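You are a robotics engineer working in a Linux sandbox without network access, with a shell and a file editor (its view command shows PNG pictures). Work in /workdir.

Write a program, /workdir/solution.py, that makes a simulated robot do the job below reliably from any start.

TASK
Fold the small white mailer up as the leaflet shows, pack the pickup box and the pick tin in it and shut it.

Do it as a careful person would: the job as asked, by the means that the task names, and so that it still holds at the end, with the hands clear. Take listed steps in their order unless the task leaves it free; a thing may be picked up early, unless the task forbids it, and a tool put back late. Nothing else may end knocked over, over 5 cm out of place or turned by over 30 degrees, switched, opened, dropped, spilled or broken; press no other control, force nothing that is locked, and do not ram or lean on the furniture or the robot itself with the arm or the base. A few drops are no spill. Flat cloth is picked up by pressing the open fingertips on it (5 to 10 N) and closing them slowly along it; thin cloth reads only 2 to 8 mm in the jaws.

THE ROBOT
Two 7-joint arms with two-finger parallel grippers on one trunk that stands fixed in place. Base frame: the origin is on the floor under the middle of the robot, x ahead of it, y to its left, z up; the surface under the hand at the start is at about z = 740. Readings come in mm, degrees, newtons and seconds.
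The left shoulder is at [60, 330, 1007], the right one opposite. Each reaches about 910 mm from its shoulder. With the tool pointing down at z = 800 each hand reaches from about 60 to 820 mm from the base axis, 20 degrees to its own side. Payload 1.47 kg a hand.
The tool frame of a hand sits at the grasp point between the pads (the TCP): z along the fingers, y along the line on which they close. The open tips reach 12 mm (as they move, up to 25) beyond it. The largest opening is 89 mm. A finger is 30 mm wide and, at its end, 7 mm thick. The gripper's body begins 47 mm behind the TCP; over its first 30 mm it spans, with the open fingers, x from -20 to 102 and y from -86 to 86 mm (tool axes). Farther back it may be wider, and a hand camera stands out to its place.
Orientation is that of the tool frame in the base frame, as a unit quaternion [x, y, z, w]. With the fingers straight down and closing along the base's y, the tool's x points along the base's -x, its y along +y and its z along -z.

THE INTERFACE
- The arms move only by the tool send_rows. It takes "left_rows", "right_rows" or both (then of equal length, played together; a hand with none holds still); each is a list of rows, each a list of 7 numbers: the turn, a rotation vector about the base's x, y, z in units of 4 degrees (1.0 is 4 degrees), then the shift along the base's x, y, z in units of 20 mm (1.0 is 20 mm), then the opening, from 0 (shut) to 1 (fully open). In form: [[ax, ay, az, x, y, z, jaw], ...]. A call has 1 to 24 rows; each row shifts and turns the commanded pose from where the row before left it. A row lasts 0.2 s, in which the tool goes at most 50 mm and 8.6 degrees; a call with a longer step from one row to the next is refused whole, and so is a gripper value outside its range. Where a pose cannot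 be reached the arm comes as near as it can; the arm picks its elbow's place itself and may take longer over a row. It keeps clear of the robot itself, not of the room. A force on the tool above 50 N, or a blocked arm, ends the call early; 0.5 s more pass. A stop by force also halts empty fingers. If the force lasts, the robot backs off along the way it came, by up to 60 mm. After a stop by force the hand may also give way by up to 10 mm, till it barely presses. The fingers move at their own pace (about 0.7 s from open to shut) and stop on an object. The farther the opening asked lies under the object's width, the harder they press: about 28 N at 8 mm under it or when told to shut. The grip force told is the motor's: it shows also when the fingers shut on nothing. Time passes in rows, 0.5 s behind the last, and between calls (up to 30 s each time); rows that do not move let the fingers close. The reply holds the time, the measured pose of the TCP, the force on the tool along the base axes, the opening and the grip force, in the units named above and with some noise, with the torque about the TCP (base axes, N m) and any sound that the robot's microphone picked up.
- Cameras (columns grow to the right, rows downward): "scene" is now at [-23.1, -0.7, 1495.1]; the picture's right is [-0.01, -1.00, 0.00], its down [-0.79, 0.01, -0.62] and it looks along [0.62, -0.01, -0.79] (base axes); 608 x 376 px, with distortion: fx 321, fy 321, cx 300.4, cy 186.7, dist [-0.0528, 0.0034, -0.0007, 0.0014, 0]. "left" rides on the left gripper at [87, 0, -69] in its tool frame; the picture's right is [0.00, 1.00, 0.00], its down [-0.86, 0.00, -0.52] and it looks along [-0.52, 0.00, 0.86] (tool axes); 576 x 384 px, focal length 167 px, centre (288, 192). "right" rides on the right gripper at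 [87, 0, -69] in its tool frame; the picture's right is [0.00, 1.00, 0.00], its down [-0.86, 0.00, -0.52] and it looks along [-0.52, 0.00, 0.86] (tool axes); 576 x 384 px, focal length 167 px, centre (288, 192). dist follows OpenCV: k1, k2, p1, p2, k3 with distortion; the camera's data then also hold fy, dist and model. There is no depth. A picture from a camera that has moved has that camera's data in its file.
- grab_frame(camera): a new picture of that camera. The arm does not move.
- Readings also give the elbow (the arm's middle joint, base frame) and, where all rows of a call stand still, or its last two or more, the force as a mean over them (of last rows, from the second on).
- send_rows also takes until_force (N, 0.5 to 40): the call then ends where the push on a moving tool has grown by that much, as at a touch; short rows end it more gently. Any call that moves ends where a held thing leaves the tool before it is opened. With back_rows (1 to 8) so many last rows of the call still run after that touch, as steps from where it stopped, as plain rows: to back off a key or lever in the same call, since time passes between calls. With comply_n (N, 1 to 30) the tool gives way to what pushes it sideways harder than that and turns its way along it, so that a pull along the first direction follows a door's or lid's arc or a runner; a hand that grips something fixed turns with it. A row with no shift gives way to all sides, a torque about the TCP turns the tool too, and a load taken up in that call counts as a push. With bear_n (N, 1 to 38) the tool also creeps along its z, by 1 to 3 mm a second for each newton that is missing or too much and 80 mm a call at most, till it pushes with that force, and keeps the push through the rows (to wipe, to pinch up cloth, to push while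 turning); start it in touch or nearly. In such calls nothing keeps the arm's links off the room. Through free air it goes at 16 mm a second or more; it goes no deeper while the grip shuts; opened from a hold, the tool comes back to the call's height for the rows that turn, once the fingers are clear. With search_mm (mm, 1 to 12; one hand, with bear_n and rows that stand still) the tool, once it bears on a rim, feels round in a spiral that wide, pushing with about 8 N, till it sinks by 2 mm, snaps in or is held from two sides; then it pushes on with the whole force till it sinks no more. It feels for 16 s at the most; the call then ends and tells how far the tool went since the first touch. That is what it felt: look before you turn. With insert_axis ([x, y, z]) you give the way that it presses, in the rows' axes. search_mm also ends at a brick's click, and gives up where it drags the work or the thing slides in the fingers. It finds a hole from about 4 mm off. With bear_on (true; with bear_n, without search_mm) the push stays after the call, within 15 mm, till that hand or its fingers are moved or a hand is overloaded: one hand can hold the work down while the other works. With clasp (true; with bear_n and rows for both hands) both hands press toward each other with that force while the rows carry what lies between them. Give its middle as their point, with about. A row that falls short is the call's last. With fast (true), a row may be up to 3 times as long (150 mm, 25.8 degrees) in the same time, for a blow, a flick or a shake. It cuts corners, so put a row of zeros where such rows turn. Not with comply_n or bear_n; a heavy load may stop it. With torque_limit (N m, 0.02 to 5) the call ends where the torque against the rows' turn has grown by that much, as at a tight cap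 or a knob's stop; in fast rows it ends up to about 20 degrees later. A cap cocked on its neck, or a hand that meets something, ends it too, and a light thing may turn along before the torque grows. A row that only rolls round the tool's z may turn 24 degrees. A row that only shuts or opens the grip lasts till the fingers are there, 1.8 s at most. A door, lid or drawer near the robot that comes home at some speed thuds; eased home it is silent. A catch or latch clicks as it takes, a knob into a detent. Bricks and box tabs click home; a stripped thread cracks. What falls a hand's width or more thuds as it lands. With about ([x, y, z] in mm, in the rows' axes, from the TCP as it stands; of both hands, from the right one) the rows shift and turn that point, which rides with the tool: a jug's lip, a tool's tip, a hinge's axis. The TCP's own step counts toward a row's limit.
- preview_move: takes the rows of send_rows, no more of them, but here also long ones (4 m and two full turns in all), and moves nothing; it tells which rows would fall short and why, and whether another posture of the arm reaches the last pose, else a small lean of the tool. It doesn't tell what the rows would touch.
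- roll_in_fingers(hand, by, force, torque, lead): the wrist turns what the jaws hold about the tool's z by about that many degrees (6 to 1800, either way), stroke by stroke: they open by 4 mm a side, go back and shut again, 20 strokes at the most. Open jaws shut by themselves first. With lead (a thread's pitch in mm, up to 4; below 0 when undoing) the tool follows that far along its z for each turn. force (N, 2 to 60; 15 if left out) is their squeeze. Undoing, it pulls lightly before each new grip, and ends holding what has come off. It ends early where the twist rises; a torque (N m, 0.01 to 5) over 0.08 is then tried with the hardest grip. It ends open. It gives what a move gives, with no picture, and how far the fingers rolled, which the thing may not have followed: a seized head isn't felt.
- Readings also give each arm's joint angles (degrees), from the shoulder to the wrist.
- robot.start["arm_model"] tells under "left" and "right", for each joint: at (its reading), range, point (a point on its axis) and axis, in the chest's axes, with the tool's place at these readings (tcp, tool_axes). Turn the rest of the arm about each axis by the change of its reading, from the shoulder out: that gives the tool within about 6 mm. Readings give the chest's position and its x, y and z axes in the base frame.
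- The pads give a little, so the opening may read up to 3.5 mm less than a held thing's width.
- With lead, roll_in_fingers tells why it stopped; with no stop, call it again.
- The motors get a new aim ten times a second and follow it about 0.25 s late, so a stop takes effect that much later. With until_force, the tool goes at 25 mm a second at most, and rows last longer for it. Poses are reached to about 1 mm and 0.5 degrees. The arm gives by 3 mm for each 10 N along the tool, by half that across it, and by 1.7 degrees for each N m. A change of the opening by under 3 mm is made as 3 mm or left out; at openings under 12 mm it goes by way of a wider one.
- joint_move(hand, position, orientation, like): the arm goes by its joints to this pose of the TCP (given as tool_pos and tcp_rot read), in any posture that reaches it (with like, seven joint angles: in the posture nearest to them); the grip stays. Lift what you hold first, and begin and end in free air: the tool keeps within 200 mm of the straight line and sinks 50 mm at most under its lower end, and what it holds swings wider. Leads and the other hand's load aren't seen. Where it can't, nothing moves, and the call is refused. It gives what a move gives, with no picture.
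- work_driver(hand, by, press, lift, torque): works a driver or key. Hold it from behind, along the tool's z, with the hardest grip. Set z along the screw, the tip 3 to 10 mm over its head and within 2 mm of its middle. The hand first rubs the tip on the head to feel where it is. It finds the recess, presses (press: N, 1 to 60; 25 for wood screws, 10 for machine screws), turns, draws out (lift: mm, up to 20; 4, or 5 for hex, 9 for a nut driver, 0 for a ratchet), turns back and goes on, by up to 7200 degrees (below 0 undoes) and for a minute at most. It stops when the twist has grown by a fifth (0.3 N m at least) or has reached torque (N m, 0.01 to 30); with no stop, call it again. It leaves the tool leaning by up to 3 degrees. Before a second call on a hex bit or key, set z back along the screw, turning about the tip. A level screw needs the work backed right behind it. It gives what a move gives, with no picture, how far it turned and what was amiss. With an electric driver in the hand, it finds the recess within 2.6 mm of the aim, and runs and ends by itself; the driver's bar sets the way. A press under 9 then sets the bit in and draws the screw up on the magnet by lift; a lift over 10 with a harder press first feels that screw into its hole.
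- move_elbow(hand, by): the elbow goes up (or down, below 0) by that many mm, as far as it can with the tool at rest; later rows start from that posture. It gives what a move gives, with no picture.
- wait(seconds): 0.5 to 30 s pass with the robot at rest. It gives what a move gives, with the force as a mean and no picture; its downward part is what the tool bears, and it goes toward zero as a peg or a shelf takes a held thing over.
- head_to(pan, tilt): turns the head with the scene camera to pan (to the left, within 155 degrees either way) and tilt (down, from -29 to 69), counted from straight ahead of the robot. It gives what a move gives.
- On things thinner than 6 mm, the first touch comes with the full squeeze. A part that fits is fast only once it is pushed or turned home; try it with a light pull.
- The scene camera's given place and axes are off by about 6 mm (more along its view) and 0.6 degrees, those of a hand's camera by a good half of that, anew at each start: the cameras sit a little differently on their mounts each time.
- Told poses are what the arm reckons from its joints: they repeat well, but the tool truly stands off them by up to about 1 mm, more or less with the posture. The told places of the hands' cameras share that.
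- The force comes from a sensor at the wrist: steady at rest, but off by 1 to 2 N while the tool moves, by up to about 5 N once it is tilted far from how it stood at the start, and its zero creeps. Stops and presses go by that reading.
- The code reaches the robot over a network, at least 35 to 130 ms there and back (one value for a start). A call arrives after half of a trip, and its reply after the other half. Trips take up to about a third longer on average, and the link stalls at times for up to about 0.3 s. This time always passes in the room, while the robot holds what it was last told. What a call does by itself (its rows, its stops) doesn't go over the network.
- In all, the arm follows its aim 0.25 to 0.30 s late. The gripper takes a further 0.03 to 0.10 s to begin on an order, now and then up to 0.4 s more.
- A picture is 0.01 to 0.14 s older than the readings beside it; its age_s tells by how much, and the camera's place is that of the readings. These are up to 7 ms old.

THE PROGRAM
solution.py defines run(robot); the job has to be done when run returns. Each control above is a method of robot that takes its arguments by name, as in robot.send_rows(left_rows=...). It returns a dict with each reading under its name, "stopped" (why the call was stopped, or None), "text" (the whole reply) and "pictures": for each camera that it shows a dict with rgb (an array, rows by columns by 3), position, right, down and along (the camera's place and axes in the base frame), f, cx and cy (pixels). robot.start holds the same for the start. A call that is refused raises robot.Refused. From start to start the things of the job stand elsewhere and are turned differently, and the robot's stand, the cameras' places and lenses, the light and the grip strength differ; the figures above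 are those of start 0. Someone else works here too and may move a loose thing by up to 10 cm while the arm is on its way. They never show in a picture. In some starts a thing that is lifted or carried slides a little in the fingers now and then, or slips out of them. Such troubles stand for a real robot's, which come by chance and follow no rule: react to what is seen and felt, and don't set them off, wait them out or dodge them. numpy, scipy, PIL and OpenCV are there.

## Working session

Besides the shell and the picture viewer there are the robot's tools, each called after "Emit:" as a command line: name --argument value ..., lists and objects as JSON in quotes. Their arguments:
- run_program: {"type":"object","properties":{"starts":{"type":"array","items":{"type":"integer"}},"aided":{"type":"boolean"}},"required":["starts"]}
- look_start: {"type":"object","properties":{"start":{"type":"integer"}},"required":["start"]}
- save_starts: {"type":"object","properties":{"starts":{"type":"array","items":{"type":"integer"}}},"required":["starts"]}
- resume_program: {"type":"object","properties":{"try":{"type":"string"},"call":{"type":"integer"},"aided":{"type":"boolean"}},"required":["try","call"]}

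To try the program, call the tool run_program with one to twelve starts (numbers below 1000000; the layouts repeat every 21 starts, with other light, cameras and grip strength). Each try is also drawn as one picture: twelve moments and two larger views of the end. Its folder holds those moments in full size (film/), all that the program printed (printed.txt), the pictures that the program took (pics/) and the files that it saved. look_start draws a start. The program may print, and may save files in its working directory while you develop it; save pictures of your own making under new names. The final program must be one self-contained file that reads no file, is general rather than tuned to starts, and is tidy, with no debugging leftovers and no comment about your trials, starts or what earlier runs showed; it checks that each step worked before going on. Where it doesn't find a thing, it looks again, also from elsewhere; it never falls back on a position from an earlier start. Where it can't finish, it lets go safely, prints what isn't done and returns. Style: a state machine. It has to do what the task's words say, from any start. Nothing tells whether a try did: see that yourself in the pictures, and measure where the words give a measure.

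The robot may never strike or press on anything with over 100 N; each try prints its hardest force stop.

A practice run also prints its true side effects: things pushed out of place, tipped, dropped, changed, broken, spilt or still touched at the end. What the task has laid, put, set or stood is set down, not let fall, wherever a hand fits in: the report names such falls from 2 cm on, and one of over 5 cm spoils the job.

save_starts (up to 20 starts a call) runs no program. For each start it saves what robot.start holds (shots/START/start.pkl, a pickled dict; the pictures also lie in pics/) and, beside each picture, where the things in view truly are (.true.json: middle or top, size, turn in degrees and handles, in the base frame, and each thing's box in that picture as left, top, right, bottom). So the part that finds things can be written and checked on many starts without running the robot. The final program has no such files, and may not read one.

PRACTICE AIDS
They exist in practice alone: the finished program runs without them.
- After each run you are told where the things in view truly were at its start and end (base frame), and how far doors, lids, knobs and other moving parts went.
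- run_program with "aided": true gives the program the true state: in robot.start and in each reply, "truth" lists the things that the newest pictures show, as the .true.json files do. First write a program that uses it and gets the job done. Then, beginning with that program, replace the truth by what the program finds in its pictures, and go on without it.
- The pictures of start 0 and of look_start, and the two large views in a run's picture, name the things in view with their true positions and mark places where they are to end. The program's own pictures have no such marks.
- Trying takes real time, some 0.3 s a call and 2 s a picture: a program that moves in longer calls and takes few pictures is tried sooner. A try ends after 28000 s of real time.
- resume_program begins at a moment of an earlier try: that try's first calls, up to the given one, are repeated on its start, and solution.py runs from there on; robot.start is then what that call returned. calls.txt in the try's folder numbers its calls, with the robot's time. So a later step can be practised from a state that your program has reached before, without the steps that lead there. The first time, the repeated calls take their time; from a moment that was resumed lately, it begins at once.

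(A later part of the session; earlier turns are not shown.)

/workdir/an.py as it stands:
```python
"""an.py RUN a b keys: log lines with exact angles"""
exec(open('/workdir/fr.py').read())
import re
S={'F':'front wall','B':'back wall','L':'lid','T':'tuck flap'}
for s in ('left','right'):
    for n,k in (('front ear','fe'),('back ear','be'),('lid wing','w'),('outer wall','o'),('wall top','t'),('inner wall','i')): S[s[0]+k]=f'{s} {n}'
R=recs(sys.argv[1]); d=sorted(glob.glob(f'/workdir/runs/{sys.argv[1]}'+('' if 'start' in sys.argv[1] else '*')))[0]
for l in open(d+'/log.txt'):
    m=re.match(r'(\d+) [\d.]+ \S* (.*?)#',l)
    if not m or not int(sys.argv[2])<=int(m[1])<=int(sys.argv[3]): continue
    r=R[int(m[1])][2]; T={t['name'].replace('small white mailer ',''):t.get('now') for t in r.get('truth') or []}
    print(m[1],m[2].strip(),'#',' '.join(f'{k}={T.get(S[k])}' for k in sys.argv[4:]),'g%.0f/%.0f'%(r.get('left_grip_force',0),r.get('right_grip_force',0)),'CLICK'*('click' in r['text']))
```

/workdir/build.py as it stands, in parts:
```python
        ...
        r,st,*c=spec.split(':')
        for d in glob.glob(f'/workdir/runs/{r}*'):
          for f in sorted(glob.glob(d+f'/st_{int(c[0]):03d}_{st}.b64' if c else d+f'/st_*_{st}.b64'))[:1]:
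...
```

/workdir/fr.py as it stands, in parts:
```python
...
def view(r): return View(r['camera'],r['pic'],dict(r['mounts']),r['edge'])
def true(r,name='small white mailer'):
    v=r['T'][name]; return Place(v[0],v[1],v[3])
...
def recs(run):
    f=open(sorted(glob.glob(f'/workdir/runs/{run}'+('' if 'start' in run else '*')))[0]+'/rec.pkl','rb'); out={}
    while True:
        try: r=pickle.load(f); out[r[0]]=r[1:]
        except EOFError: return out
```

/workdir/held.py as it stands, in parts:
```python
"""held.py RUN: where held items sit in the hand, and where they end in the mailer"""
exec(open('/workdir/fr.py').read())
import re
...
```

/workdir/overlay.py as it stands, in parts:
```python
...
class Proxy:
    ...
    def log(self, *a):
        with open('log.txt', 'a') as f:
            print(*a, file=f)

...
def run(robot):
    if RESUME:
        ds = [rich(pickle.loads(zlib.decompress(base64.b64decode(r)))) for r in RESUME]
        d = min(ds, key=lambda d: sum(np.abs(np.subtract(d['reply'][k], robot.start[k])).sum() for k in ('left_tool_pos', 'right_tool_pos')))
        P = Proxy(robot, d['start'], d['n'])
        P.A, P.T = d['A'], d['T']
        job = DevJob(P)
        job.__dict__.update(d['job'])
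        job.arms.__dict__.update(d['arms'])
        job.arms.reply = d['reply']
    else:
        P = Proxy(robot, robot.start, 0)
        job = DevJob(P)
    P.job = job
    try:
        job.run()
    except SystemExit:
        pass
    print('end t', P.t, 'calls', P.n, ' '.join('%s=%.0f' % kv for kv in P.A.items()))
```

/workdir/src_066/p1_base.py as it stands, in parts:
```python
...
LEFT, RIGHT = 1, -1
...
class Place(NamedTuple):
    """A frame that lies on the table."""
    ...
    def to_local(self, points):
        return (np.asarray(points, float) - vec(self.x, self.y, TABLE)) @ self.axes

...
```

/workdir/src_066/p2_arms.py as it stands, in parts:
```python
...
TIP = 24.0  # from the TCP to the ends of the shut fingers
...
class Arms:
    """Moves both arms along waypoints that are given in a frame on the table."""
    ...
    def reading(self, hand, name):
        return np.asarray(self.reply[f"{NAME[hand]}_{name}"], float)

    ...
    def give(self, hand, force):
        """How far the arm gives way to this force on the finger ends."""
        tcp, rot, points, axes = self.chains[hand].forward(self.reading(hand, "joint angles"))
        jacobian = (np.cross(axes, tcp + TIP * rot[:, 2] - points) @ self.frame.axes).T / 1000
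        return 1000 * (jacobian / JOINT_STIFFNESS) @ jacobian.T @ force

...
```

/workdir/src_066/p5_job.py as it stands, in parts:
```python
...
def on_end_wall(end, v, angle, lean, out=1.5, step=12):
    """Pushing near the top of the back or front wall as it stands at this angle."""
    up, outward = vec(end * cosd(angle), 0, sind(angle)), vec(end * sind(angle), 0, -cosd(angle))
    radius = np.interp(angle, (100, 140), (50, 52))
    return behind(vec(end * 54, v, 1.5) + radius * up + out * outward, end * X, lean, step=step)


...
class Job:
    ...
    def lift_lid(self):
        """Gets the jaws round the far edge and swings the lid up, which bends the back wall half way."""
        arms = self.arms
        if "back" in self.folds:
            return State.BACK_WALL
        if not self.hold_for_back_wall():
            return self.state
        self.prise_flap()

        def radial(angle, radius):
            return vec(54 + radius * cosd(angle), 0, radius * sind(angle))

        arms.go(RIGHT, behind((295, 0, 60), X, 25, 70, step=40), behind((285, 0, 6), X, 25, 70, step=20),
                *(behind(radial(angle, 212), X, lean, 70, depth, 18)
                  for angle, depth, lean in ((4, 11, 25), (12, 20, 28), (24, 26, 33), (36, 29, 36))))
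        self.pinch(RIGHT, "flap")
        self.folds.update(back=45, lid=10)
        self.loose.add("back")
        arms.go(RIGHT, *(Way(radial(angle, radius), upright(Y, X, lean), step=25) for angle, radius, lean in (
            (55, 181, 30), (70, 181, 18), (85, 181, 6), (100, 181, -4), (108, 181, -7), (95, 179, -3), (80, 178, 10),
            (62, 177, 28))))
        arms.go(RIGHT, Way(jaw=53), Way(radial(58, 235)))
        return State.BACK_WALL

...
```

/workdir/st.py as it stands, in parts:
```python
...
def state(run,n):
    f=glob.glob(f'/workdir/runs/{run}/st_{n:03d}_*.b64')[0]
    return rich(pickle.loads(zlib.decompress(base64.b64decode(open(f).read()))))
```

```bash
cd /workdir; for s in 1 2 3 4 5 6 7 8 9 10 11 15; do n=$(grep -n "brace_end_walls:1422" runs/066_start$s/log.txt | head -1 | cut -d: -f2 | cut -d' ' -f1); echo "== $s"; python3 an.py 066_start$s $((n)) $((n+5)) F B rfe rbe lfe lbe lt | cut -c1-200; done
```

```text
== 1
173 |R 2.7,-87.1,41.0 F-2.8,-0.2,8.4 w89.2 # F=92.6 B=None rfe=79.1 rbe=77.4 lfe=89.8 lbe=92.6 lt=54.7 g0/4 
174 |R 0.3,-86.6,44.7 F-0.6,0.4,6.6 w58.1 # F=None B=None rfe=77.9 rbe=77.7 lfe=89.9 lbe=90.0 lt=55.0 g0/1 
175 |R -0.0,-86.8,43.7 F-0.6,0.3,5.7 w64.8 # F=89.9 B=None rfe=77.5 rbe=77.3 lfe=90.0 lbe=90.0 lt=55.1 g0/1 
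176 |L 2.6,71.3,67.0 F0.1,0.7,0.9 w53.3 |r -0.0,-86.9,43.7 F-0.9,0.0,5.8 w64.8 # F=None B=None rfe=77.4 rbe=77.1 lfe=90.0 lbe=90.0 lt=69.9 g0/0 
177 |L 2.8,72.6,11.4 F-0.0,0.9,2.6 w34.4 |r -0.0,-87.2,43.5 F-0.7,0.2,5.7 w64.4 # F=90.2 B=88.1 rfe=77.1 rbe=76.8 lfe=89.8 lbe=89.8 lt=99.1 g2/0 
178 |L 2.6,85.1,16.3 F0.1,2.2,-1.1 w9.2 |r -0.1,-87.4,43.2 F-0.6,-0.2,5.4 w64.4 # F=90.2 B=88.4 rfe=76.0 rbe=76.1 lfe=89.5 lbe=89.5 lt=70.5 g12/0 
== 2
191 |R 2.6,-86.9,41.3 F-4.5,-0.3,11.8 w89.7 # F=92.6 B=None rfe=79.7 rbe=77.9 lfe=89.8 lbe=92.4 lt=54.0 g0/6 
192 |R 2.3,-86.6,46.9 F-0.8,-0.4,4.1 w55.5 # F=None B=87.1 rfe=79.3 rbe=78.1 lfe=90.0 lbe=90.0 lt=53.9 g0/0 
193 |L -1.8,82.7,80.6 F0.5,1.3,0.9 w50.4 |R 1.5,-86.4,45.3 F-0.4,0.9,9.4 w56.4 # F=None B=89.1 rfe=79.4 rbe=78.1 lfe=90.0 lbe=90.0 lt=53.4 g0/1 
194 |R 0.7,-86.4,44.3 F-0.7,0.6,8.1 w64.8 # F=None B=86.8 rfe=79.0 rbe=78.0 lfe=90.0 lbe=90.0 lt=53.4 g0/2 
195 |L 0.6,70.9,67.6 F-0.6,1.4,1.4 w53.2 |r 0.7,-86.5,44.2 F-0.6,0.6,8.1 w64.8 # F=None B=None rfe=78.9 rbe=77.9 lfe=90.0 lbe=90.0 lt=68.8 g0/1 
196 |L -0.0,72.0,10.4 F-0.8,-0.5,1.1 w36.0 |r 0.6,-86.8,44.0 F-0.6,0.4,8.1 w64.8 # F=89.1 B=87.2 rfe=78.2 rbe=77.3 lfe=89.6 lbe=89.6 lt=98.8 g1/1 
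== 3
160 |R 4.1,-87.4,40.0 F-1.8,-0.6,7.0 w89.2 # F=None B=82.3 rfe=78.3 rbe=77.3 lfe=89.8 lbe=89.8 lt=54.0 g0/4 
161 |R 1.8,-87.2,45.4 F0.6,0.1,7.2 w58.0 # F=None B=91.8 rfe=77.9 rbe=78.1 lfe=89.9 lbe=89.8 lt=54.1 g0/1 
162 |R 1.3,-87.2,45.1 F0.2,0.3,6.5 w64.3 # F=None B=89.1 rfe=77.3 rbe=77.7 lfe=90.0 lbe=90.0 lt=54.2 g0/1 
163 |L -1.4,71.9,67.4 F0.2,1.4,1.5 w53.2 |r 1.1,-87.2,45.0 F-0.2,-0.8,7.5 w64.0 # F=None B=None rfe=77.3 rbe=77.7 lfe=90.0 lbe=90.0 lt=69.4 g0/1 
164 |L -1.2,71.6,9.9 F0.5,-0.4,0.4 w36.4 |r 1.0,-87.4,44.7 F-0.2,-0.6,7.1 w63.6 # F=85.9 B=89.5 rfe=77.2 rbe=77.6 lfe=89.8 lbe=89.8 lt=98.7 g1/0 
165 |L -1.4,85.1,16.4 F0.3,0.0,-0.8 w9.2 |r 0.5,-87.7,44.0 F-0.3,-1.0,6.7 w63.6 # F=85.9 B=89.4 rfe=77.7 rbe=78.0 lfe=89.5 lbe=89.5 lt=70.5 g12/1 
== 4
176 |R 3.6,-87.3,40.8 F-3.8,-1.8,10.4 w89.7 # F=92.6 B=None rfe=79.0 rbe=77.3 lfe=89.8 lbe=92.5 lt=51.2 g0/5 
177 |R 2.0,-86.7,45.5 F0.4,0.4,8.8 w58.0 # F=None B=87.0 rfe=77.9 rbe=77.5 lfe=89.9 lbe=90.0 lt=51.7 g0/0 
178 |R 1.3,-86.9,45.1 F0.1,0.5,6.5 w63.7 # F=None B=85.4 rfe=77.3 rbe=76.8 lfe=90.0 lbe=90.0 lt=51.7 g0/1 
179 |L 0.8,71.3,67.2 F0.1,0.9,1.0 w53.6 |r 1.4,-87.1,45.1 F0.1,0.2,6.8 w63.7 # F=None B=None rfe=76.9 rbe=76.5 lfe=90.0 lbe=90.0 lt=67.7 g0/1 
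180 |L 0.2,72.3,11.1 F-0.4,1.3,2.6 w34.7 |r 1.4,-87.2,44.8 F0.0,-0.2,6.6 w63.7 # F=87.8 B=85.9 rfe=76.1 rbe=75.6 lfe=89.8 lbe=89.8 lt=98.6 g2/1 
181 |L 0.1,84.8,17.0 F-0.6,-0.3,-2.5 w9.7 |r 1.5,-87.6,44.5 F0.2,-0.5,6.2 w63.7 # F=88.3 B=86.2 rfe=75.8 rbe=75.4 lfe=89.5 lbe=89.5 lt=70.1 g14/0 
== 5
175 |R 3.2,-87.2,40.7 F-2.8,-0.9,8.7 w90.0 # F=None B=79.6 rfe=78.7 rbe=79.8 lfe=89.8 lbe=91.6 lt=52.3 g0/4 
176 |R 0.9,-87.9,44.5 F0.5,-1.1,7.9 w58.4 # F=None B=91.0 rfe=77.7 rbe=78.7 lfe=90.0 lbe=90.0 lt=52.7 g0/1 
177 |R 0.6,-87.9,44.2 F0.1,-0.4,7.0 w64.4 # F=None B=88.8 rfe=77.5 rbe=78.6 lfe=90.0 lbe=90.0 lt=52.8 g0/1 
178 |L 1.3,71.3,67.2 F-0.2,1.1,1.2 w53.2 |r 0.6,-88.0,44.1 F0.2,-0.3,7.0 w64.0 # F=None B=None rfe=77.4 rbe=78.5 lfe=90.0 lbe=90.0 lt=69.7 g0/1 
179 |L 1.2,72.0,10.9 F0.0,-0.7,1.3 w36.0 |r 0.5,-88.1,44.0 F0.3,-0.4,6.6 w64.0 # F=89.5 B=89.3 rfe=77.0 rbe=78.1 lfe=89.5 lbe=89.5 lt=98.8 g1/0 
180 |L 1.3,85.5,16.6 F-1.0,1.3,-1.5 w9.6 |r 0.5,-88.2,43.9 F-0.2,-0.7,6.4 w64.0 # F=89.8 B=89.1 rfe=75.9 rbe=77.2 lfe=89.5 lbe=89.5 lt=69.9 g11/0 
== 6
187 |R 4.3,-86.3,40.2 F-1.0,-0.1,7.4 w88.7 # F=None B=81.8 rfe=78.6 rbe=85.0 lfe=89.9 lbe=90.0 lt=53.8 g0/2 
188 |R 0.8,-86.7,44.9 F0.3,-0.6,8.3 w57.6 # F=None B=90.6 rfe=78.0 rbe=84.6 lfe=90.0 lbe=90.0 lt=54.0 g0/1 
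189 |R -0.3,-86.6,44.6 F-0.5,-0.0,7.5 w64.0 # F=None B=88.7 rfe=77.8 rbe=84.4 lfe=90.0 lbe=90.0 lt=54.1 g0/1 
190 |L 1.7,71.5,67.0 F0.2,1.3,1.6 w52.8 |r -0.3,-86.7,44.4 F-0.4,-0.1,7.6 w64.4 # F=None B=None rfe=77.6 rbe=84.3 lfe=90.0 lbe=90.0 lt=69.7 g0/1 
191 |L 1.6,71.0,9.7 F-0.8,-0.7,0.2 w36.5 |r -0.4,-87.1,44.2 F-0.6,-0.5,7.2 w64.0 # F=86.9 B=89.1 rfe=77.5 rbe=84.0 lfe=89.7 lbe=89.7 lt=98.8 g1/1 
192 |L 1.3,84.9,16.7 F0.2,0.1,-0.8 w9.1 |r -0.5,-87.3,44.1 F-0.7,-0.7,7.0 w64.0 # F=None B=89.2 rfe=77.1 rbe=84.1 lfe=89.5 lbe=89.5 lt=70.4 g15/1 
== 7
179 |R 2.8,-87.0,40.9 F-3.2,-0.9,9.3 w89.3 # F=92.6 B=None rfe=81.2 rbe=80.5 lfe=89.9 lbe=90.0 lt=51.6 g0/4 
180 |R -0.1,-88.1,44.0 F-1.3,-1.8,6.7 w57.6 # F=92.5 B=None rfe=80.2 rbe=78.7 lfe=90.0 lbe=90.0 lt=51.9 g0/0 
181 |R 0.0,-87.8,43.8 F-0.6,-0.9,5.2 w64.3 # F=89.7 B=None rfe=80.6 rbe=79.0 lfe=90.0 lbe=90.0 lt=52.0 g0/0 
182 |L 0.5,71.5,67.7 F-0.7,1.2,1.6 w53.6 |r 0.0,-87.8,43.7 F-0.5,-1.0,5.3 w64.3 # F=None B=None rfe=80.6 rbe=79.0 lfe=90.0 lbe=90.0 lt=68.2 g0/0 
183 |L -0.1,72.1,10.6 F0.1,-0.2,0.9 w36.5 |r 0.0,-87.8,43.7 F-1.2,-1.2,5.9 w64.3 # F=89.8 B=87.8 rfe=80.6 rbe=79.0 lfe=89.4 lbe=89.4 lt=98.2 g0/0 
184 |L -0.2,85.9,17.1 F0.5,-0.2,-2.1 w9.6 |r -0.2,-87.9,43.5 F-0.5,-1.1,5.1 w64.3 # F=90.1 B=88.0 rfe=76.8 rbe=75.1 lfe=89.5 lbe=89.5 lt=70.0 g18/0 
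== 8
177 |R 2.2,-86.7,39.9 F-2.7,-0.5,9.4 w90.9 # F=92.6 B=None rfe=82.0 rbe=77.8 lfe=89.9 lbe=89.9 lt=53.7 g0/2 
178 |R -0.2,-86.4,44.1 F-0.1,-0.5,8.0 w58.2 # F=92.5 B=None rfe=81.7 rbe=77.6 lfe=89.9 lbe=89.9 lt=54.0 g0/1 
179 |R -0.4,-86.1,43.8 F0.3,0.2,6.2 w64.3 # F=89.9 B=None rfe=82.0 rbe=78.0 lfe=89.9 lbe=90.0 lt=54.1 g0/1 
180 |L 0.3,70.5,67.8 F0.8,1.6,0.8 w53.8 |r -0.4,-86.2,43.7 F-0.1,0.0,6.5 w64.3 # F=None B=None rfe=81.9 rbe=77.9 lfe=90.0 lbe=90.0 lt=69.3 g0/1 
181 |L -0.2,71.9,10.2 F-1.3,1.2,1.0 w34.6 |r -0.4,-86.5,43.5 F0.6,-0.2,5.9 w64.3 # F=90.2 B=90.0 rfe=81.9 rbe=77.5 lfe=89.7 lbe=89.7 lt=98.9 g2/1 
182 |L 0.9,84.3,16.7 F-0.8,0.3,-1.8 w9.6 |r -0.7,-86.6,43.2 F0.4,-0.3,5.3 w64.3 # F=90.3 B=90.5 rfe=81.3 rbe=76.7 lfe=89.5 lbe=89.5 lt=70.2 g9/0 
== 9
174 |R 4.8,-87.4,41.7 F-3.7,-1.7,11.3 w89.9 # F=None B=80.2 rfe=77.6 rbe=77.0 lfe=90.0 lbe=90.5 lt=50.6 g0/4 
175 |R 7.4,-86.7,49.8 F0.2,-0.8,3.8 w54.8 # F=None B=90.3 rfe=77.7 rbe=78.7 lfe=90.0 lbe=90.0 lt=50.7 g0/0 
176 |L -3.4,83.9,80.0 F1.4,1.1,1.6 w49.3 |R 5.0,-86.2,48.0 F4.7,-0.4,12.5 w56.3 # F=None B=92.6 rfe=78.0 rbe=79.0 lfe=90.0 lbe=90.0 lt=51.4 g0/4 
177 |R 2.4,-86.6,46.4 F1.2,-1.3,11.8 w64.1 # F=None B=92.5 rfe=77.8 rbe=79.1 lfe=90.0 lbe=90.0 lt=52.0 g0/3 
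178 |L -0.4,70.8,67.9 F-0.5,0.9,2.4 w53.6 |r 2.7,-86.5,46.2 F2.4,-0.9,10.8 w64.1 # F=None B=None rfe=77.8 rbe=79.2 lfe=90.0 lbe=89.9 lt=64.9 g0/3 
179 |L -0.3,71.7,10.7 F-0.3,-1.1,1.1 w34.5 |r 3.4,-86.6,46.5 F3.4,-0.3,10.8 w64.4 # F=87.6 B=91.4 rfe=77.9 rbe=79.4 lfe=89.4 lbe=89.4 lt=74.1 g1/3 
== 10
175 |R 5.3,-86.2,40.6 F-2.5,-1.1,9.4 w90.4 # F=None B=80.6 rfe=78.2 rbe=79.6 lfe=90.0 lbe=90.0 lt=52.5 g0/2 
176 |R 2.8,-86.2,45.1 F0.9,-0.7,7.1 w58.0 # F=None B=92.3 rfe=77.6 rbe=80.1 lfe=90.0 lbe=89.9 lt=53.1 g0/1 
177 |R 1.8,-86.3,45.3 F0.4,0.5,6.9 w64.8 # F=None B=89.4 rfe=77.6 rbe=80.1 lfe=90.0 lbe=90.0 lt=53.2 g0/0 
178 |L 0.9,71.4,66.8 F0.2,1.0,1.3 w52.8 |r 1.7,-86.4,45.2 F0.3,0.3,7.0 w64.8 # F=None B=None rfe=77.4 rbe=80.0 lfe=90.0 lbe=90.0 lt=68.9 g0/1 
179 |L 0.8,71.8,10.8 F-0.7,-1.4,0.4 w36.4 |r 1.7,-86.6,45.0 F0.4,0.3,6.5 w64.8 # F=86.0 B=89.6 rfe=77.1 rbe=79.6 lfe=89.7 lbe=89.7 lt=98.6 g0/1 
180 |L 0.2,85.4,16.4 F0.2,2.2,-1.3 w9.2 |r 1.4,-86.7,44.4 F0.2,-0.2,6.1 w64.4 # F=86.4 B=89.7 rfe=74.3 rbe=76.6 lfe=89.5 lbe=89.5 lt=70.6 g13/0 
== 11
199 |R 2.7,-87.6,41.0 F-3.5,-0.7,10.5 w89.6 # F=92.6 B=None rfe=79.8 rbe=76.6 lfe=89.8 lbe=92.4 lt=51.9 g0/6 
200 |R 1.3,-86.9,45.2 F0.3,1.2,9.7 w58.0 # F=None B=87.6 rfe=80.1 rbe=76.6 lfe=90.0 lbe=90.0 lt=52.2 g0/1 
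201 |R 0.4,-87.5,45.0 F-0.1,-0.2,8.1 w63.9 # F=87.9 B=None rfe=79.3 rbe=75.7 lfe=90.0 lbe=90.0 lt=52.4 g0/1 
202 |L 0.4,71.2,66.9 F0.0,1.7,1.5 w52.7 |r 0.4,-87.5,45.0 F-0.2,-0.5,8.0 w63.9 # F=None B=None rfe=79.3 rbe=75.7 lfe=90.0 lbe=90.0 lt=68.9 g0/1 
203 |L 0.1,72.0,10.6 F0.2,1.8,3.4 w34.4 |r 0.4,-87.5,44.9 F-0.2,-0.2,7.6 w63.5 # F=88.1 B=86.4 rfe=79.3 rbe=75.7 lfe=89.7 lbe=89.7 lt=98.8 g2/1 
204 |L -0.5,85.6,16.3 F-0.1,2.2,-2.2 w9.6 |r 0.2,-87.3,44.8 F-0.1,-0.2,7.8 w63.5 # F=88.1 B=86.7 rfe=78.9 rbe=74.6 lfe=89.5 lbe=89.5 lt=74.4 g19/1 
== 15
178 |R 3.4,-87.3,41.1 F-2.0,-1.5,11.1 w89.6 # F=None B=82.3 rfe=78.1 rbe=78.4 lfe=90.0 lbe=90.0 lt=50.3 g0/6 
179 |R 2.0,-87.5,44.9 F1.6,-0.0,7.2 w57.6 # F=None B=92.5 rfe=77.4 rbe=79.2 lfe=90.0 lbe=90.0 lt=50.7 g0/1 
180 |R 0.8,-87.4,44.6 F1.0,-0.7,6.5 w64.4 # F=None B=90.4 rfe=77.1 rbe=79.3 lfe=90.0 lbe=90.0 lt=50.9 g0/1 
181 |L -0.0,71.6,67.2 F0.4,1.4,1.3 w53.6 |r 0.7,-87.4,44.6 F0.9,-0.5,6.8 w64.4 # F=None B=None rfe=77.1 rbe=79.3 lfe=90.0 lbe=90.0 lt=67.4 g0/0 
182 |L -0.8,71.4,10.4 F-0.5,-1.0,0.1 w36.0 |r 0.5,-87.4,44.5 F0.7,-0.4,6.8 w64.4 # F=86.3 B=90.6 rfe=77.0 rbe=79.2 lfe=89.3 lbe=89.4 lt=97.8 g0/0 
183 |L -0.4,85.9,16.6 F-0.4,0.4,-1.6 w9.7 |r 0.8,-87.3,44.3 F0.9,-0.4,5.5 w64.1 # F=86.4 B=90.3 rfe=70.3 rbe=73.5 lfe=89.5 lbe=89.5 lt=70.0 g10/0 
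```

```bash
cd /workdir; cat fr.py; cat > brace.py <<'E'
exec(open('/workdir/fr.py').read())
import re
for d in sorted(sum([glob.glob(f'/workdir/runs/{r}*') for r in sys.argv[1:]],[])):
    name=d.split('/')[-1]; R=recs(name)
    ns=[int(l.split()[0]) for l in open(d+'/log.txt') if re.match(r'\d+ [\d.]+ left_wall:\d+>brace_end_walls:\d+ +\|',l)]
    out=[]; M=None
    for n in sorted(R):
        r=R[n][2]; T={t['name'].replace('small white mailer ',''):t for t in r.get('truth') or []}
        if 'small white mailer' in T: t=T['small white mailer']; M=Place(t['centre'][0],t['centre'][1],t['yaw']+90)
        if n in ns[1:6]:
            Rm=Rotation.from_quat(r['right_tcp_rot']).as_matrix(); p=M.to_local(r['right_tool_pos']+TIP*Rm[:,2]); f=np.array(r['right_contact_force'])@M.axes
            if p[2]<60: out.append('%d u%.1f z%.1f F%.1f,%.1f %s'%(n,p[0],p[2],f[0],f[2],' '.join(k[0].upper()+'%.0f'%T[k]['now'] for k in('front wall','back wall') if k in T)))
    if out: print(name,'x%.0f y%.0f'%M[:2],' | '.join(out))
E
python3 brace.py 066 065 064 063 062
```

```text
"""helpers to replay saved frames offline"""
import sys,glob,pickle
exec(''.join(open(f).read() for f in sorted(glob.glob('/workdir/src/p*.py'))))
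np.set_printoptions(precision=1,suppress=True,linewidth=200)
def frames(run):
    out={}
    for d in sorted(glob.glob(f'/workdir/runs/{run}'+('' if 'start' in run else '*'))):
        f=open(d+'/frames.pkl','rb')
        while True:
            try: r=pickle.load(f); out[r['n']]=r
            except EOFError: break
        return out
def view(r): return View(r['camera'],r['pic'],dict(r['mounts']),r['edge'])
def true(r,name='small white mailer'):
    v=r['T'][name]; return Place(v[0],v[1],v[3])
def draw(v,faces,tint,place,sc=2,crop=None,span=3,flip=True):
    im=cv2.resize(v.picture['rgb'][...,::-1],None,fx=sc,fy=sc,interpolation=cv2.INTER_CUBIC)
    pts,n=v.outline(faces,place)
    px=v.project(place.to_base(pts)) if len(pts) else np.zeros((0,2))
    f=v.edges(px,n,tint,span) if len(pts) else []
    for p,k,e in zip(px,n,f):
        q=tuple(((p+.5)*sc).astype(int))
        cv2.circle(im,q,1,(255,0,0) if np.isinf(e) else (0,0,255) if np.isnan(e) else (0,255,0) if abs(e)<1.3 else (0,255,255),-1)
    if crop:
        c=((v.project(place.to_base(vec(0,0,8))[None])[0])*sc).astype(int); im=cv2.copyMakeBorder(im,*[2000]*4,0)
        im=im[c[1]+2000-crop:c[1]+2000+crop,c[0]+2000-crop:c[0]+2000+crop]
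    return im[::-1,::-1].copy() if flip and v.camera!='scene' else im
def grid(ims,cols,path='/workdir/v/a.png'):
    h=max(i.shape[0] for i in ims); w=max(i.shape[1] for i in ims)
    ims=[cv2.copyMakeBorder(i,0,h-i.shape[0],0,w-i.shape[1],0) for i in ims]
    while len(ims)%cols: ims.append(np.zeros_like(ims[0]))
    cv2.imwrite(path,np.vstack([np.hstack(ims[i:i+cols]) for i in range(0,len(ims),cols)]))
def recs(run):
    f=open(sorted(glob.glob(f'/workdir/runs/{run}'+('' if 'start' in run else '*')))[0]+'/rec.pkl','rb'); out={}
    while True:
        try: r=pickle.load(f); out[r[0]]=r[1:]
        except EOFError: return out
065_start14 x481 y10 170 u1.4 z40.8 F-3.7,11.1 F93 | 171 u-0.4 z46.3 F0.3,4.3 F89 | 172 u0.6 z44.8 F0.6,8.9  | 173 u0.0 z44.5 F0.4,8.8 B87
065_start3 x499 y-12 153 u1.6 z40.5 F-3.2,9.4 F93 | 154 u-1.5 z43.2 F-0.6,6.6 F92 | 155 u-1.7 z43.3 F-0.1,5.1 F89
065_start4 x465 y-10 173 u2.0 z41.3 F-3.9,11.2 F93 | 174 u0.1 z44.1 F0.0,6.7 B92 | 175 u-0.7 z44.2 F0.3,6.1 F89
066_start1 x537 y8 173 u1.6 z41.0 F-2.8,8.4 F93 | 174 u-0.8 z44.7 F-0.6,6.6  | 175 u-1.2 z43.7 F-0.6,5.7 F90
066_start10 x485 y7 175 u5.5 z40.6 F-2.5,9.4 B81 | 176 u3.1 z45.1 F0.9,7.1 B92 | 177 u2.0 z45.3 F0.4,6.9 B89
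066_start11 x456 y9 199 u2.5 z41.0 F-3.5,10.5 F93 | 200 u1.1 z45.2 F0.3,9.7 B88 | 201 u0.2 z45.0 F-0.1,8.1 F88
066_start15 x472 y9 178 u3.1 z41.1 F-2.0,11.1 B82 | 179 u1.7 z44.9 F1.6,7.2 B92 | 180 u0.5 z44.6 F1.0,6.5 B90
066_start2 x480 y11 191 u2.7 z41.3 F-4.5,11.8 F93 | 192 u2.5 z46.9 F-0.8,4.1 B87 | 193 u1.7 z45.3 F-0.4,9.4 B89 | 194 u0.9 z44.3 F-0.7,8.1 B87
066_start3 x491 y10 160 u2.2 z40.0 F-1.8,7.0 B82 | 161 u-0.1 z45.4 F0.6,7.2 B92 | 162 u-0.7 z45.1 F0.2,6.5 B89
066_start4 x468 y8 176 u3.5 z40.8 F-3.8,10.4 F93 | 177 u2.0 z45.5 F0.4,8.8 B87 | 178 u1.3 z45.1 F0.1,6.5 B85
066_start5 x504 y14 175 u3.0 z40.7 F-2.9,8.7 B80 | 176 u0.7 z44.5 F0.5,7.9 B91 | 177 u0.4 z44.2 F0.1,7.0 B89
066_start6 x494 y10 187 u4.2 z40.2 F-1.0,7.4 B82 | 188 u0.7 z44.9 F0.3,8.3 B91 | 189 u-0.4 z44.6 F-0.5,7.5 B89
066_start7 x476 y-21 179 u3.3 z40.9 F-3.2,9.3 F93 | 180 u0.5 z44.0 F-1.3,6.7 F92 | 181 u0.6 z43.8 F-0.6,5.2 F90
066_start8 x464 y9 177 u2.2 z39.9 F-2.7,9.4 F93 | 178 u-0.2 z44.1 F-0.1,8.0 F92 | 179 u-0.4 z43.8 F0.3,6.2 F90
066_start9 x496 y-7 174 u4.9 z41.7 F-3.8,11.3 B80 | 175 u7.5 z49.8 F0.2,3.8 B90 | 176 u5.1 z48.0 F4.7,12.5 B93 | 177 u2.5 z46.4 F1.2,11.8 B92
```

```bash
cd /workdir; cat > t1.py <<'E'
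exec(open('/workdir/fr.py').read())
import re
from st import state
for d in sorted(glob.glob('/workdir/runs/066*')):
    name=d.split('/')[-1]; R=recs(name)
    ns=[int(l.split()[0]) for l in open(d+'/log.txt') if re.match(r'\d+ [\d.]+ left_wall:\d+>brace_end_walls:1422 +\|',l)]
    s=state(name,0)
    class Rb: start=s['start']
    a=Arms(Rb)
    for n in ns[:2]:
        a.reply=R[n][2]
        print(name,n,a.give(RIGHT,9*Z),a.give(RIGHT,X),a.reading(RIGHT,'joint angles'))
E
cat st.py; python3 t1.py
```

```text
"""helpers: load a saved state"""
exec(open('/workdir/fr.py').read())
_o=open('/workdir/overlay.py').read()
import base64,zlib
exec(_o[_o.index('def plain'):_o.index('class DevJob')])
def state(run,n):
    f=glob.glob(f'/workdir/runs/{run}/st_{n:03d}_*.b64')[0]
    return rich(pickle.loads(zlib.decompress(base64.b64decode(open(f).read()))))
066_start1 173 [3.9 1.5 5.8] [ 0.7 -0.3  0.4] [  4.3  26.4  23.7 112.9 -14.9  43.9 130. ]
066_start10 175 [3.5 1.3 4.6] [ 0.7 -0.2  0.4] [ -5.5  23.5  34.7 120.4 -19.9  41.6 133.3]
066_start11 199 [2.8 1.2 3.1] [ 0.6 -0.2  0.3] [-20.2  24.4  51.6 126.  -28.6  42.1 140.4]
066_start15 178 [3.  1.2 3.4] [ 0.7 -0.2  0.3] [-17.6  23.5  48.5 125.5 -26.7  41.7 139.2]
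066_start2 191 [3.4 1.3 4.5] [ 0.7 -0.2  0.4] [ -7.2  24.   36.7 120.2 -21.   42.3 133.5]
066_start3 160 [3.2 1.3 4. ] [ 0.7 -0.2  0.4] [-13.4  26.7  44.5 120.1 -27.7  43.4 139.3]
066_start4 176 [2.9 1.2 3.2] [ 0.7 -0.2  0.3] [-18.6  23.7  49.7 125.8 -27.   41.9 139.5]
066_start5 175 [3.3 1.2 4.2] [ 0.7 -0.2  0.4] [-10.4  24.4  39.6 120.8 -22.7  42.5 137.3]
066_start6 187 [3.5 1.3 4.6] [ 0.7 -0.2  0.4] [ -5.2  23.   34.3 121.1 -19.5  41.  134.1]
066_start7 179 [3.5 1.3 4.5] [ 0.7 -0.2  0.4] [ -6.2  23.   35.9 121.3 -20.1  41.6 135.5]
066_start8 177 [2.8 1.2 3.1] [ 0.6 -0.2  0.3] [-19.8  24.2  51.1 126.1 -28.6  42.  139.9]
066_start9 174 [3.6 1.3 4.7] [ 0.7 -0.2  0.4] [ -4.2  23.6  33.3 119.6 -19.2  42.2 133. ]
066_start9 206 [3.9 1.6 5.6] [ 0.7 -0.2  0.4] [ 10.1  20.2  18.1 121.   -9.9  39.2 127.1]
```

```bash
cd /workdir; python3 an.py 066_start7 212 228 ro rt ri F B | cut -c1-220; for s in 1 2 3 4 5 6 8 10 11 15; do echo "== $s"; grep -E "roll_inner_wall:140[3-6]" runs/066_start$s/log.txt | sed -E 's/^([0-9]+) [0-9.]+ (left|right)_wall:[0-9]+>roll_inner_wall:/\1 /; s/\|[lr] [^#]*#/#/; s/M@[^ ]+//' | grep -E "click|1405" | awk '{printf "%s %s %s %s; ", $1,$4,$5, (index($0,"click")?"CLICK":"")} END{print ""}'; done
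```

```text
212 |l -52.9,42.8,22.3 F0.3,1.3,4.2 w2.9 |R -0.5,-71.7,67.6 F-0.8,-1.8,1.2 w53.6 # ro=90.4 rt=66.5 ri=10.6 F=89.7 B=None g24/0 
213 |l -53.1,43.4,22.2 F-0.8,3.2,4.8 w2.9 |R -1.0,-72.0,9.6 F-1.0,-1.9,1.5 w36.8 # ro=90.0 rt=98.4 ri=52.8 F=89.8 B=87.7 g24/2 
214 |l -53.1,43.0,22.4 F-0.8,3.5,4.9 w2.9 |R -1.0,-86.2,14.9 F-0.1,-3.1,-3.3 w9.1 # ro=89.9 rt=71.5 ri=108.6 F=90.1 B=87.8 g24/18 
215 |l -53.3,42.8,22.0 F-0.8,2.5,4.8 w2.9 |R -0.8,-84.1,10.7 F-0.7,-2.1,0.0 w14.1 # ro=89.6 rt=79.0 ri=100.2 F=90.0 B=87.9 g24/1 
216 |l -53.3,42.3,21.9 F-0.6,2.2,4.7 w2.9 |R -1.4,-79.9,88.5 F-0.6,-0.8,0.2 w40.0 # ro=89.6 rt=79.0 ri=100.2 F=90.0 B=None g24/0 
217 |R -0.8,-79.7,93.9 F-0.9,-0.5,0.1 w0.0 # ro=89.6 rt=79.0 ri=100.1 F=90.0 B=None g24/21 
218 |l -53.5,42.2,22.1 F-0.3,0.2,4.0 w2.9 |R -1.4,-80.2,70.2 F-0.8,-0.2,0.1 w0.0 # ro=89.6 rt=79.1 ri=100.1 F=90.0 B=None g24/21 
219 |l -53.8,41.9,22.0 F-0.5,0.4,4.7 w3.2 |R -2.6,-79.1,60.5 F3.8,3.3,9.7 w0.0 # ro=89.6 rt=80.9 ri=98.3 F=89.9 B=None g24/21 CLICK
220 |R -3.0,-79.1,59.3 F3.0,3.1,14.0 w0.0 # ro=89.5 rt=85.0 ri=94.3 F=89.9 B=None g24/21 
221 |l -53.9,41.8,22.0 F-0.9,0.6,4.8 w3.2 |R -3.6,-78.9,58.0 F3.1,2.1,14.3 w0.0 # ro=89.5 rt=89.9 ri=89.4 F=89.9 B=None g24/21 
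222 |l -54.2,40.5,22.0 F-0.9,-1.7,4.0 w3.2 |R -7.7,-78.5,54.1 F-0.3,3.4,8.4 w0.0 # ro=89.5 rt=90.9 ri=88.4 F=89.9 B=None g24/21 
223 |l -54.2,40.5,22.0 F-1.1,-1.6,3.8 w3.2 |R -7.6,-78.5,53.9 F4.7,1.5,15.6 w0.0 # ro=89.5 rt=90.9 ri=88.4 F=89.9 B=None g24/21 
224 |L -54.3,72.2,106.4 F-0.4,0.2,-1.0 w14.7 |r -7.6,-79.5,53.8 F3.6,-0.2,16.9 w0.0 # ro=89.5 rt=90.9 ri=88.4 F=89.9 B=89.2 g0/21 
225 |R -9.9,-80.1,143.3 F-0.7,-0.7,-0.4 w12.0 # ro=None rt=91.2 ri=88.1 F=89.9 B=None g0/0 
226 |L -0.9,270.7,250.1 F-0.2,0.3,-1.0 w14.7 # ro=89.5 rt=91.2 ri=88.1 F=89.9 B=89.2 g0/0 
227 joint_move |l -0.2,270.2,250.2 F-0.2,0.6,-0.7 w14.7 # ro=89.5 rt=91.2 ri=88.1 F=89.9 B=89.2 g0/0 
228 |R -0.7,-270.9,249.5 F-0.5,-0.5,-0.3 w12.0 # ro=89.5 rt=91.2 ri=88.1 F=None B=None g0/0 
== 1
182 2.3,79.7,69.8 F0.4,-0.5,-0.5 ; 183 3.2,79.2,61.5 F6.8,-3.1,14.7 CLICK; 184 3.2,79.1,61.1 F4.6,-2.5,16.3 ; 185 2.9,79.0,60.8 F2.9,-1.0,16.1 ; 186 2.9,79.0,60.3 F2.1,-1.7,17.7 ; 187 2.9,78.9,60.3 F1.4,-0.4,18.6 ; 212   ; 213 -0.9,-79.2,61.1 F3.6,1.9,15.3 CLICK; 214 -1.0,-79.3,61.1 F3.2,3.4,14.8 ; 215 rt=88 ri=92 ; 216 -0.9,-79.2,60.2 F2.4,2.7,16.9 ; 217 -1.1,-79.0,59.8 F0.3,1.0,18.6 ; 
== 2
201 0.0,79.8,70.6 F-0.0,0.4,-0.1 ; 202 -0.3,79.3,61.7 F3.8,-2.0,15.4 CLICK; 203 -0.6,79.4,61.4 F2.8,-0.7,15.8 ; 204 -0.6,79.4,61.1 F2.6,-1.5,16.4 ; 205 -0.8,79.2,60.3 F2.2,-0.3,17.9 ; 206 -0.8,79.2,60.2 F1.8,-0.2,17.9 ; 231   ; 232 rt=83 ri=96 CLICK; 233 rt=85 ri=95 ; 234 rt=86 ri=94 ; 235 rt=92 ri=89 ; 236 0.2,-80.4,61.4 F1.2,1.5,17.5 ; 
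== 3
169 -1.4,79.9,70.3 F0.0,-0.1,-0.1 ; 170 -1.3,79.4,62.1 F5.0,-2.8,15.7 CLICK; 171 -1.3,79.2,61.6 F2.9,-1.4,16.6 ; 172 -1.3,79.2,61.6 F2.9,-1.3,16.5 ; 173 -1.3,79.4,61.2 F1.0,-0.6,17.6 ; 174 -1.4,79.4,61.1 F0.8,-1.9,17.7 ; 199   ; 200 rt=81 ri=99 CLICK; 201   ; 202 rt=86 ri=93 ; 203 rt=91 ri=90 ; 204 ri=89  ; 
== 4
185 0.5,80.3,70.7 F-0.1,-0.6,-0.2 ; 186 -0.0,79.7,61.6 F4.6,-3.4,13.2 CLICK; 187 -0.3,80.3,61.4 F4.0,-1.8,16.4 ; 188 -0.3,80.3,61.0 F2.5,-1.0,17.3 ; 189 -0.4,80.3,60.9 F0.9,-2.1,18.0 ; 190 -0.1,80.2,60.7 F1.1,-2.2,17.7 ; 215   ; 216 rt=80 ri=99 CLICK; 217 0.6,-80.9,62.3 F3.7,1.6,13.7 ; 218   ; 219 0.4,-80.6,61.9 F3.3,1.3,15.7 ; 220 rt=89 ri=90 ; 
== 5
184 1.0,79.8,70.8 F0.3,0.1,0.3 ; 185 1.6,79.6,62.1 F5.0,-1.3,14.5 CLICK; 186 1.2,79.6,62.0 F4.6,-2.7,15.7 ; 187 1.3,79.4,60.9 F2.7,-0.9,17.6 ; 188 1.3,79.4,60.8 F2.7,-0.8,17.6 ; 189 1.3,79.2,60.6 F2.3,-0.5,19.1 ; 214   ; 215 rt=84 ri=95 CLICK; 216   ; 217 rt=88 ri=91 ; 218 rt=92 ri=89 ; 219 rt=92  ; 
== 6
196 1.2,78.8,70.3 F-0.4,0.2,0.2 ; 197 0.9,79.1,61.8 F4.9,-1.4,14.7 CLICK; 198 0.9,79.2,61.6 F3.4,-2.1,15.8 ; 199 0.8,79.1,61.3 F1.6,-1.9,16.8 ; 200 0.9,78.9,60.5 F2.2,-0.6,18.1 ; 201 0.9,78.9,60.5 F0.6,-0.5,18.2 ; 226   ; 227 -1.3,-79.2,61.4 F5.0,2.3,13.3 CLICK; 228 -1.5,-79.1,60.8 F1.8,2.7,16.3 ; 229 rt=89 ri=92 ; 230 -1.7,-79.2,60.2 F1.8,1.2,16.3 ; 231 rt=95 ri=86 ; 
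== 8
186 0.2,79.6,70.7 F0.6,0.6,-0.6 ; 187 0.4,79.5,62.5 F5.0,-2.4,15.2 CLICK; 188 0.4,79.3,62.1 F4.9,-1.2,15.4 ; 189 0.3,79.4,61.7 F3.4,-0.6,16.6 ; 190 0.3,79.4,61.7 F2.1,-2.1,15.8 ; 191 0.3,79.3,61.4 F2.6,-0.0,17.7 ; 216 -1.1,-79.2,70.1 F0.4,0.4,-0.1 ; 217 -1.2,-79.7,62.3 F4.0,2.7,10.6 CLICK; 218 -1.3,-79.7,61.8 F2.3,2.2,14.6 ; 219 -1.4,-79.7,62.0 F4.3,4.2,13.9 ; 220 -1.5,-79.6,61.3 F2.2,1.7,16.3 ; 221 -1.5,-79.6,61.3 F1.9,1.6,16.0 ; 
== 10
184 0.1,80.0,70.4 F-0.2,-0.2,-0.2 ; 185 0.3,79.5,61.4 F5.2,-1.5,14.6 CLICK; 186 0.3,79.4,61.0 F3.4,-2.2,16.0 ; 187 0.4,79.4,60.5 F1.8,-2.0,17.0 ; 188 0.4,79.4,60.5 F1.8,-2.0,16.9 ; 189 0.4,79.4,60.3 F2.9,-0.8,17.1 ; 214   ; 215 -0.1,-78.3,60.4 F4.5,3.4,10.8 CLICK; 216 rt=84 ri=95 ; 217 -0.3,-78.3,58.9 F4.9,2.4,13.1 ; 218 rt=89 ri=90 ; 219   ; 
== 11
208 -0.6,80.0,69.9 F-0.3,0.2,0.2 ; 209 0.6,79.7,61.9 F6.4,-2.7,14.5 CLICK; 210 0.5,79.9,61.0 F3.6,-2.4,14.7 ; 211 0.5,79.7,60.7 F2.7,-0.5,17.1 ; 212 0.4,79.7,60.5 F0.6,-1.3,18.3 ; 213 0.2,79.4,60.4 F2.2,-0.1,17.8 ; 238   ; 239 rt=81 ri=98 CLICK; 240   ; 241   ; 242 rt=83 ri=96 ; 243 rt=88 ri=92 ; 
== 15
187 -0.3,80.3,70.6 F0.1,0.3,-0.1 ; 188 0.0,80.0,62.2 F6.4,-2.7,14.4 CLICK; 189 -0.1,79.9,61.7 F3.0,-2.1,16.2 ; 190 -0.2,79.9,61.2 F2.7,-0.5,16.6 ; 191 -0.3,79.9,61.1 F2.4,-1.7,17.0 ; 192 -0.3,79.9,60.9 F2.4,-0.3,17.6 ; 217   ; 218 rt=80 ri=99 CLICK; 219   ; 220   ; 221 rt=84 ri=95 ; 222 rt=85 ri=94 ; 
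```

```bash
cd /workdir; grep -H -E "(pack|make_room|set_down)[^ ]* .*held thing" runs/*/log.txt | cut -c1-250; python3 held.py 066; n=$(grep -E "make_room.*held thing" runs/066_start8/log.txt | head -1 | cut -d' ' -f1); grep -E "^($((n-4))|$((n-3))|$((n-2))|$((n-1))|$n|$((n+1))) " runs/066_start8/log.txt | cut -c1-250; ls runs/066_start8 | head -50
```

```text
runs/066_start8/log.txt:24 40.0 turn_blank:1153>make_room:1086  |L -0.3,0.8,20.3 F0.1,0.4,0.0 w14.1 # box@554,278,749,-77,0 >> stopped in row 3 (left hand): the held thing left the tool
066_start1 22box(1,1,19,0,0) 229box(1,1,18,-0,0) 233box(1,-1,18,-0,0) 249tin(-1,0,18,0,0) 
     end {'pickup box': (291, -3.0, 51.0, 12.0, 0, 0), 'pick tin': (291, -3.0, -16.0, 11.0, '', 0)}
066_start10 22tin(-2,-1,16,0,0) 231box(2,-0,19,0,0) 251tin(-1,-0,18,0,0) 
     end {'pickup box': (294, -5.9, 50.9, 12.0, 1, 0), 'pick tin': (294, -1.7, -16.0, 11.0, '', 0)}
066_start11 22tin(-1,0,19,0,0) 259box(2,0,21,0,0) 279tin(0,-0,19,0,0) 
     end {'pickup box': (322, -5.9, 49.9, 12.0, 1, 0), 'pick tin': (321, -2.7, -16.0, 11.0, '', 0)}
066_start15 22box(1,0,18,0,0) 238box(-4,1,19,-0,0) 258tin(-0,-0,18,0,0) 
     end {'pickup box': (300, 2.0, 42.0, 12.0, 0, 0), 'pick tin': (300, -4.0, -17.0, 11.0, '', 0)}
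066_start2 22box(0,0,19,-0,0) 40tin(-1,0,20,0,0) 248box(-1,-1,19,0,0) 268tin(-1,0,17,0,0) 
     end {'pickup box': (310, -0.9, 51.0, 12.0, 1, 0), 'pick tin': (310, -1.7, -17.0, 11.0, '', 0)}
066_start3 216box(2,-0,19,-0,0) 236tin(-2,1,19,0,0) 
     end {'pickup box': (278, -2.9, 50.0, 12.0, 1, 0), 'pick tin': (278, -1.7, -16.0, 11.0, '', 0)}
066_start4 22box(2,-1,19,0,0) 232box(1,-1,17,-0,0) 252tin(-2,0,20,0,0) 254tin(-3,0,16,0,1) 
     end {'pickup box': (294, -1.0, 50.0, 12.0, -1, 0), 'pick tin': (294, -1.0, -17.0, 11.0, '', 0)}
066_start5 22tin(-2,0,20,0,0) 231box(-2,1,19,-0,0) 252tin(1,-0,21,0,0) 
     end {'pickup box': (293, 4.0, 19.5, 12.0, 1, 0), 'pick tin': (293, 2.9, -17.8, 22.0, '', 30)}
066_start6 22box(-1,0,18,0,0) 243box(-1,0,17,0,0) 263tin(1,0,19,0,0) 
     end {'pickup box': (305, 0.1, 50.0, 12.0, 0, 0), 'pick tin': (305, -3.7, -17.1, 11.0, '', 0)}
066_start7 130box(-1,0,18,-0,0) 
     end {}
066_start8 22box(-0,-0,19,0,0) 233box(-0,-0,18,-0,0) 253tin(-1,-0,18,0,0) 
     end {'pickup box': (299, -1.9, 50.0, 12.0, 1, 0), 'pick tin': (299, 0.3, -16.0, 11.0, '', 0)}
066_start9 22box(1,0,20,-0,0) 
     end {}
20 33.7 make_room:1082>pick:1110 left # 
21 35.9 make_room:1082>pick:1120  |L -0.1,0.4,1.3 F-0.1,0.3,0.2 w67.8 # 
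22 37.6 make_room:1082>pick:1122  |L -0.2,-0.1,6.2 F0.1,0.4,0.2 w41.9 # box@550,235,751,-76,0
23 38.6 turn_blank:1153>make_room:1084  |L -0.1,0.1,19.8 F0.1,0.3,-0.9 w41.9 # box@550,235,764,-76,0
24 40.0 turn_blank:1153>make_room:1086  |L -0.3,0.8,20.3 F0.1,0.4,0.0 w14.1 # box@554,278,749,-77,0 >> stopped in row 3 (left hand): the held thing left the tool
25 42.6 let_go:1008  |L -0.3,0.8,110.3 F0.1,0.4,-0.5 w25.9 # 
calls.txt
film
film.png
frames.pkl
log.txt
pics
printed.txt
rec.pkl
solution.py
st_000_SURVEY.b64
st_010_TURN_BLANK.b64
st_030_TURN_BLANK.b64
st_044_LIFT_LID.b64
st_069_BACK_WALL.b64
st_075_LIFT_FRONT.b64
st_088_FRONT_WALL.b64
st_106_SQUARE_UP.b64
st_112_RIGHT_EARS.b64
st_135_LEFT_EARS.b64
st_157_LEFT_WALL.b64
st_193_RIGHT_WALL.b64
st_223_PACK_BOX.b64
st_243_PACK_TIN.b64
st_262_WINGS.b64
st_278_SHUT_LID.b64
```

```bash
cd /workdir; grep -H ">> " runs/066*/log.txt | grep -v -E "click|held thing|as much as was asked" | sed -E 's/runs\/066_//; s/\/log.txt//' | cut -c1-330; python3 - <<'E'
exec(open('/workdir/fr.py').read())
for s in (2,4,11,15):
    R=recs(f'066_start{s}')
    for n in R:
        t=R[n][2].get('text','')
        if R[n][2].get('stopped') and 'held' not in t and 'asked' not in t: print(s,n,R[n][2]['stopped'], [l for l in t.split('\n') if 'stop' in l])
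E
```

```text
start11:39 60.0 turn_blank:1172  |L -23.1,151.4,2.0 F-1.8,0.9,5.1 w0.0 |R 4.0,-162.2,0.3 F-0.7,-0.3,0.7 w0.0 # M@468,54,742,-6,0 >> stopped in row 7 (left hand): the force on the tool passed its limit at 50 N (the readings are from after the stop)
start11:40 61.2 turn_blank:1172  |L 2.6,146.6,3.5 F-2.5,0.4,6.4 w0.0 |R -30.2,-161.7,0.7 F0.6,0.4,0.5 w0.0 # M@463,55,742,-18,0 >> stopped in row 4 (left hand): the force on the tool passed its limit at 50 N (the readings are from after the stop)
start11:90 143.1 lift_lid:1239  |R 137.2,0.6,157.0 F-0.2,0.5,0.1 w53.6 # M@443,31,741,-79,0 T=-1 L=10 B=48 >> stopped in row 1 (left hand): the force on the tool passed its limit at 50 N (the readings are from after the stop)
start15:70 129.3 back_wall:1247>crease:1020  |l -22.5,0.7,6.1 F-1.0,-0.1,4.9 w0.0 |R 19.1,4.9,35.6 F3.2,-0.1,4.4 w0.0 # M@445,35,741,-79,0 B=134 L=-11 >> stopped in row 16 (left hand): the force on the tool passed its limit at 50 N (the readings are from after the stop)
start2:85 144.7 lift_lid:1239  |R 137.1,1.0,157.3 F-0.1,-0.1,-0.3 w53.2 # M@494,90,741,-80,0 T=-1 L=10 B=48 >> stopped in row 1 (left hand): the force on the tool passed its limit at 50 N (the readings are from after the stop)
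start4:68 115.9 lift_lid:1239  |R 136.9,1.2,157.6 F0.3,0.1,-0.7 w53.1 # M@443,31,741,-80,0 T=-1 L=10 B=48 >> stopped in row 1 (left hand): the force on the tool passed its limit at 50 N (the readings are from after the stop)
2 85 stopped in row 1 (left hand): the force on the tool passed its limit at 50 N (the readings are from after the stop); the commanded pose is now the measured one ['stops so far: 1, the hardest at 50 N', 'stopped in row 1 (left hand): the force on the tool passed its limit at 50 N (the readings are from after the stop); the commanded pose is now the measured one']
4 68 stopped in row 1 (left hand): the force on the tool passed its limit at 50 N (the readings are from after the stop); the commanded pose is now the measured one ['stops so far: 1, the hardest at 50 N', 'stopped in row 1 (left hand): the force on the tool passed its limit at 50 N (the readings are from after the stop); the commanded pose is now the measured one']
11 39 stopped in row 7 (left hand): the force on the tool passed its limit at 50 N (the readings are from after the stop); the commanded pose is now the measured one ['stops so far: 1, the hardest at 50 N', 'stopped in row 7 (left hand): the force on the tool passed its limit at 50 N (the readings are from after the stop); the commanded pose is now the measured one']
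11 40 stopped in row 4 (left hand): the force on the tool passed its limit at 50 N (the readings are from after the stop); the commanded pose is now the measured one ['stops so far: 2, the hardest at 50 N', 'stopped in row 4 (left hand): the force on the tool passed its limit at 50 N (the readings are from after the stop); the commanded pose is now the measured one']
11 90 stopped in row 1 (left hand): the force on the tool passed its limit at 50 N (the readings are from after the stop); the commanded pose is now the measured one ['stops so far: 3, the hardest at 50 N', 'stopped in row 1 (left hand): the force on the tool passed its limit at 50 N (the readings are from after the stop); the commanded pose is now the measured one']
15 70 stopped in row 16 (left hand): the force on the tool passed its limit at 50 N (the readings are from after the stop); the commanded pose is now the measured one ['stops so far: 1, the hardest at 50 N', 'stopped in row 16 (left hand): the force on the tool passed its limit at 50 N (the readings are from after the stop); the commanded pose is now the measured one']
```

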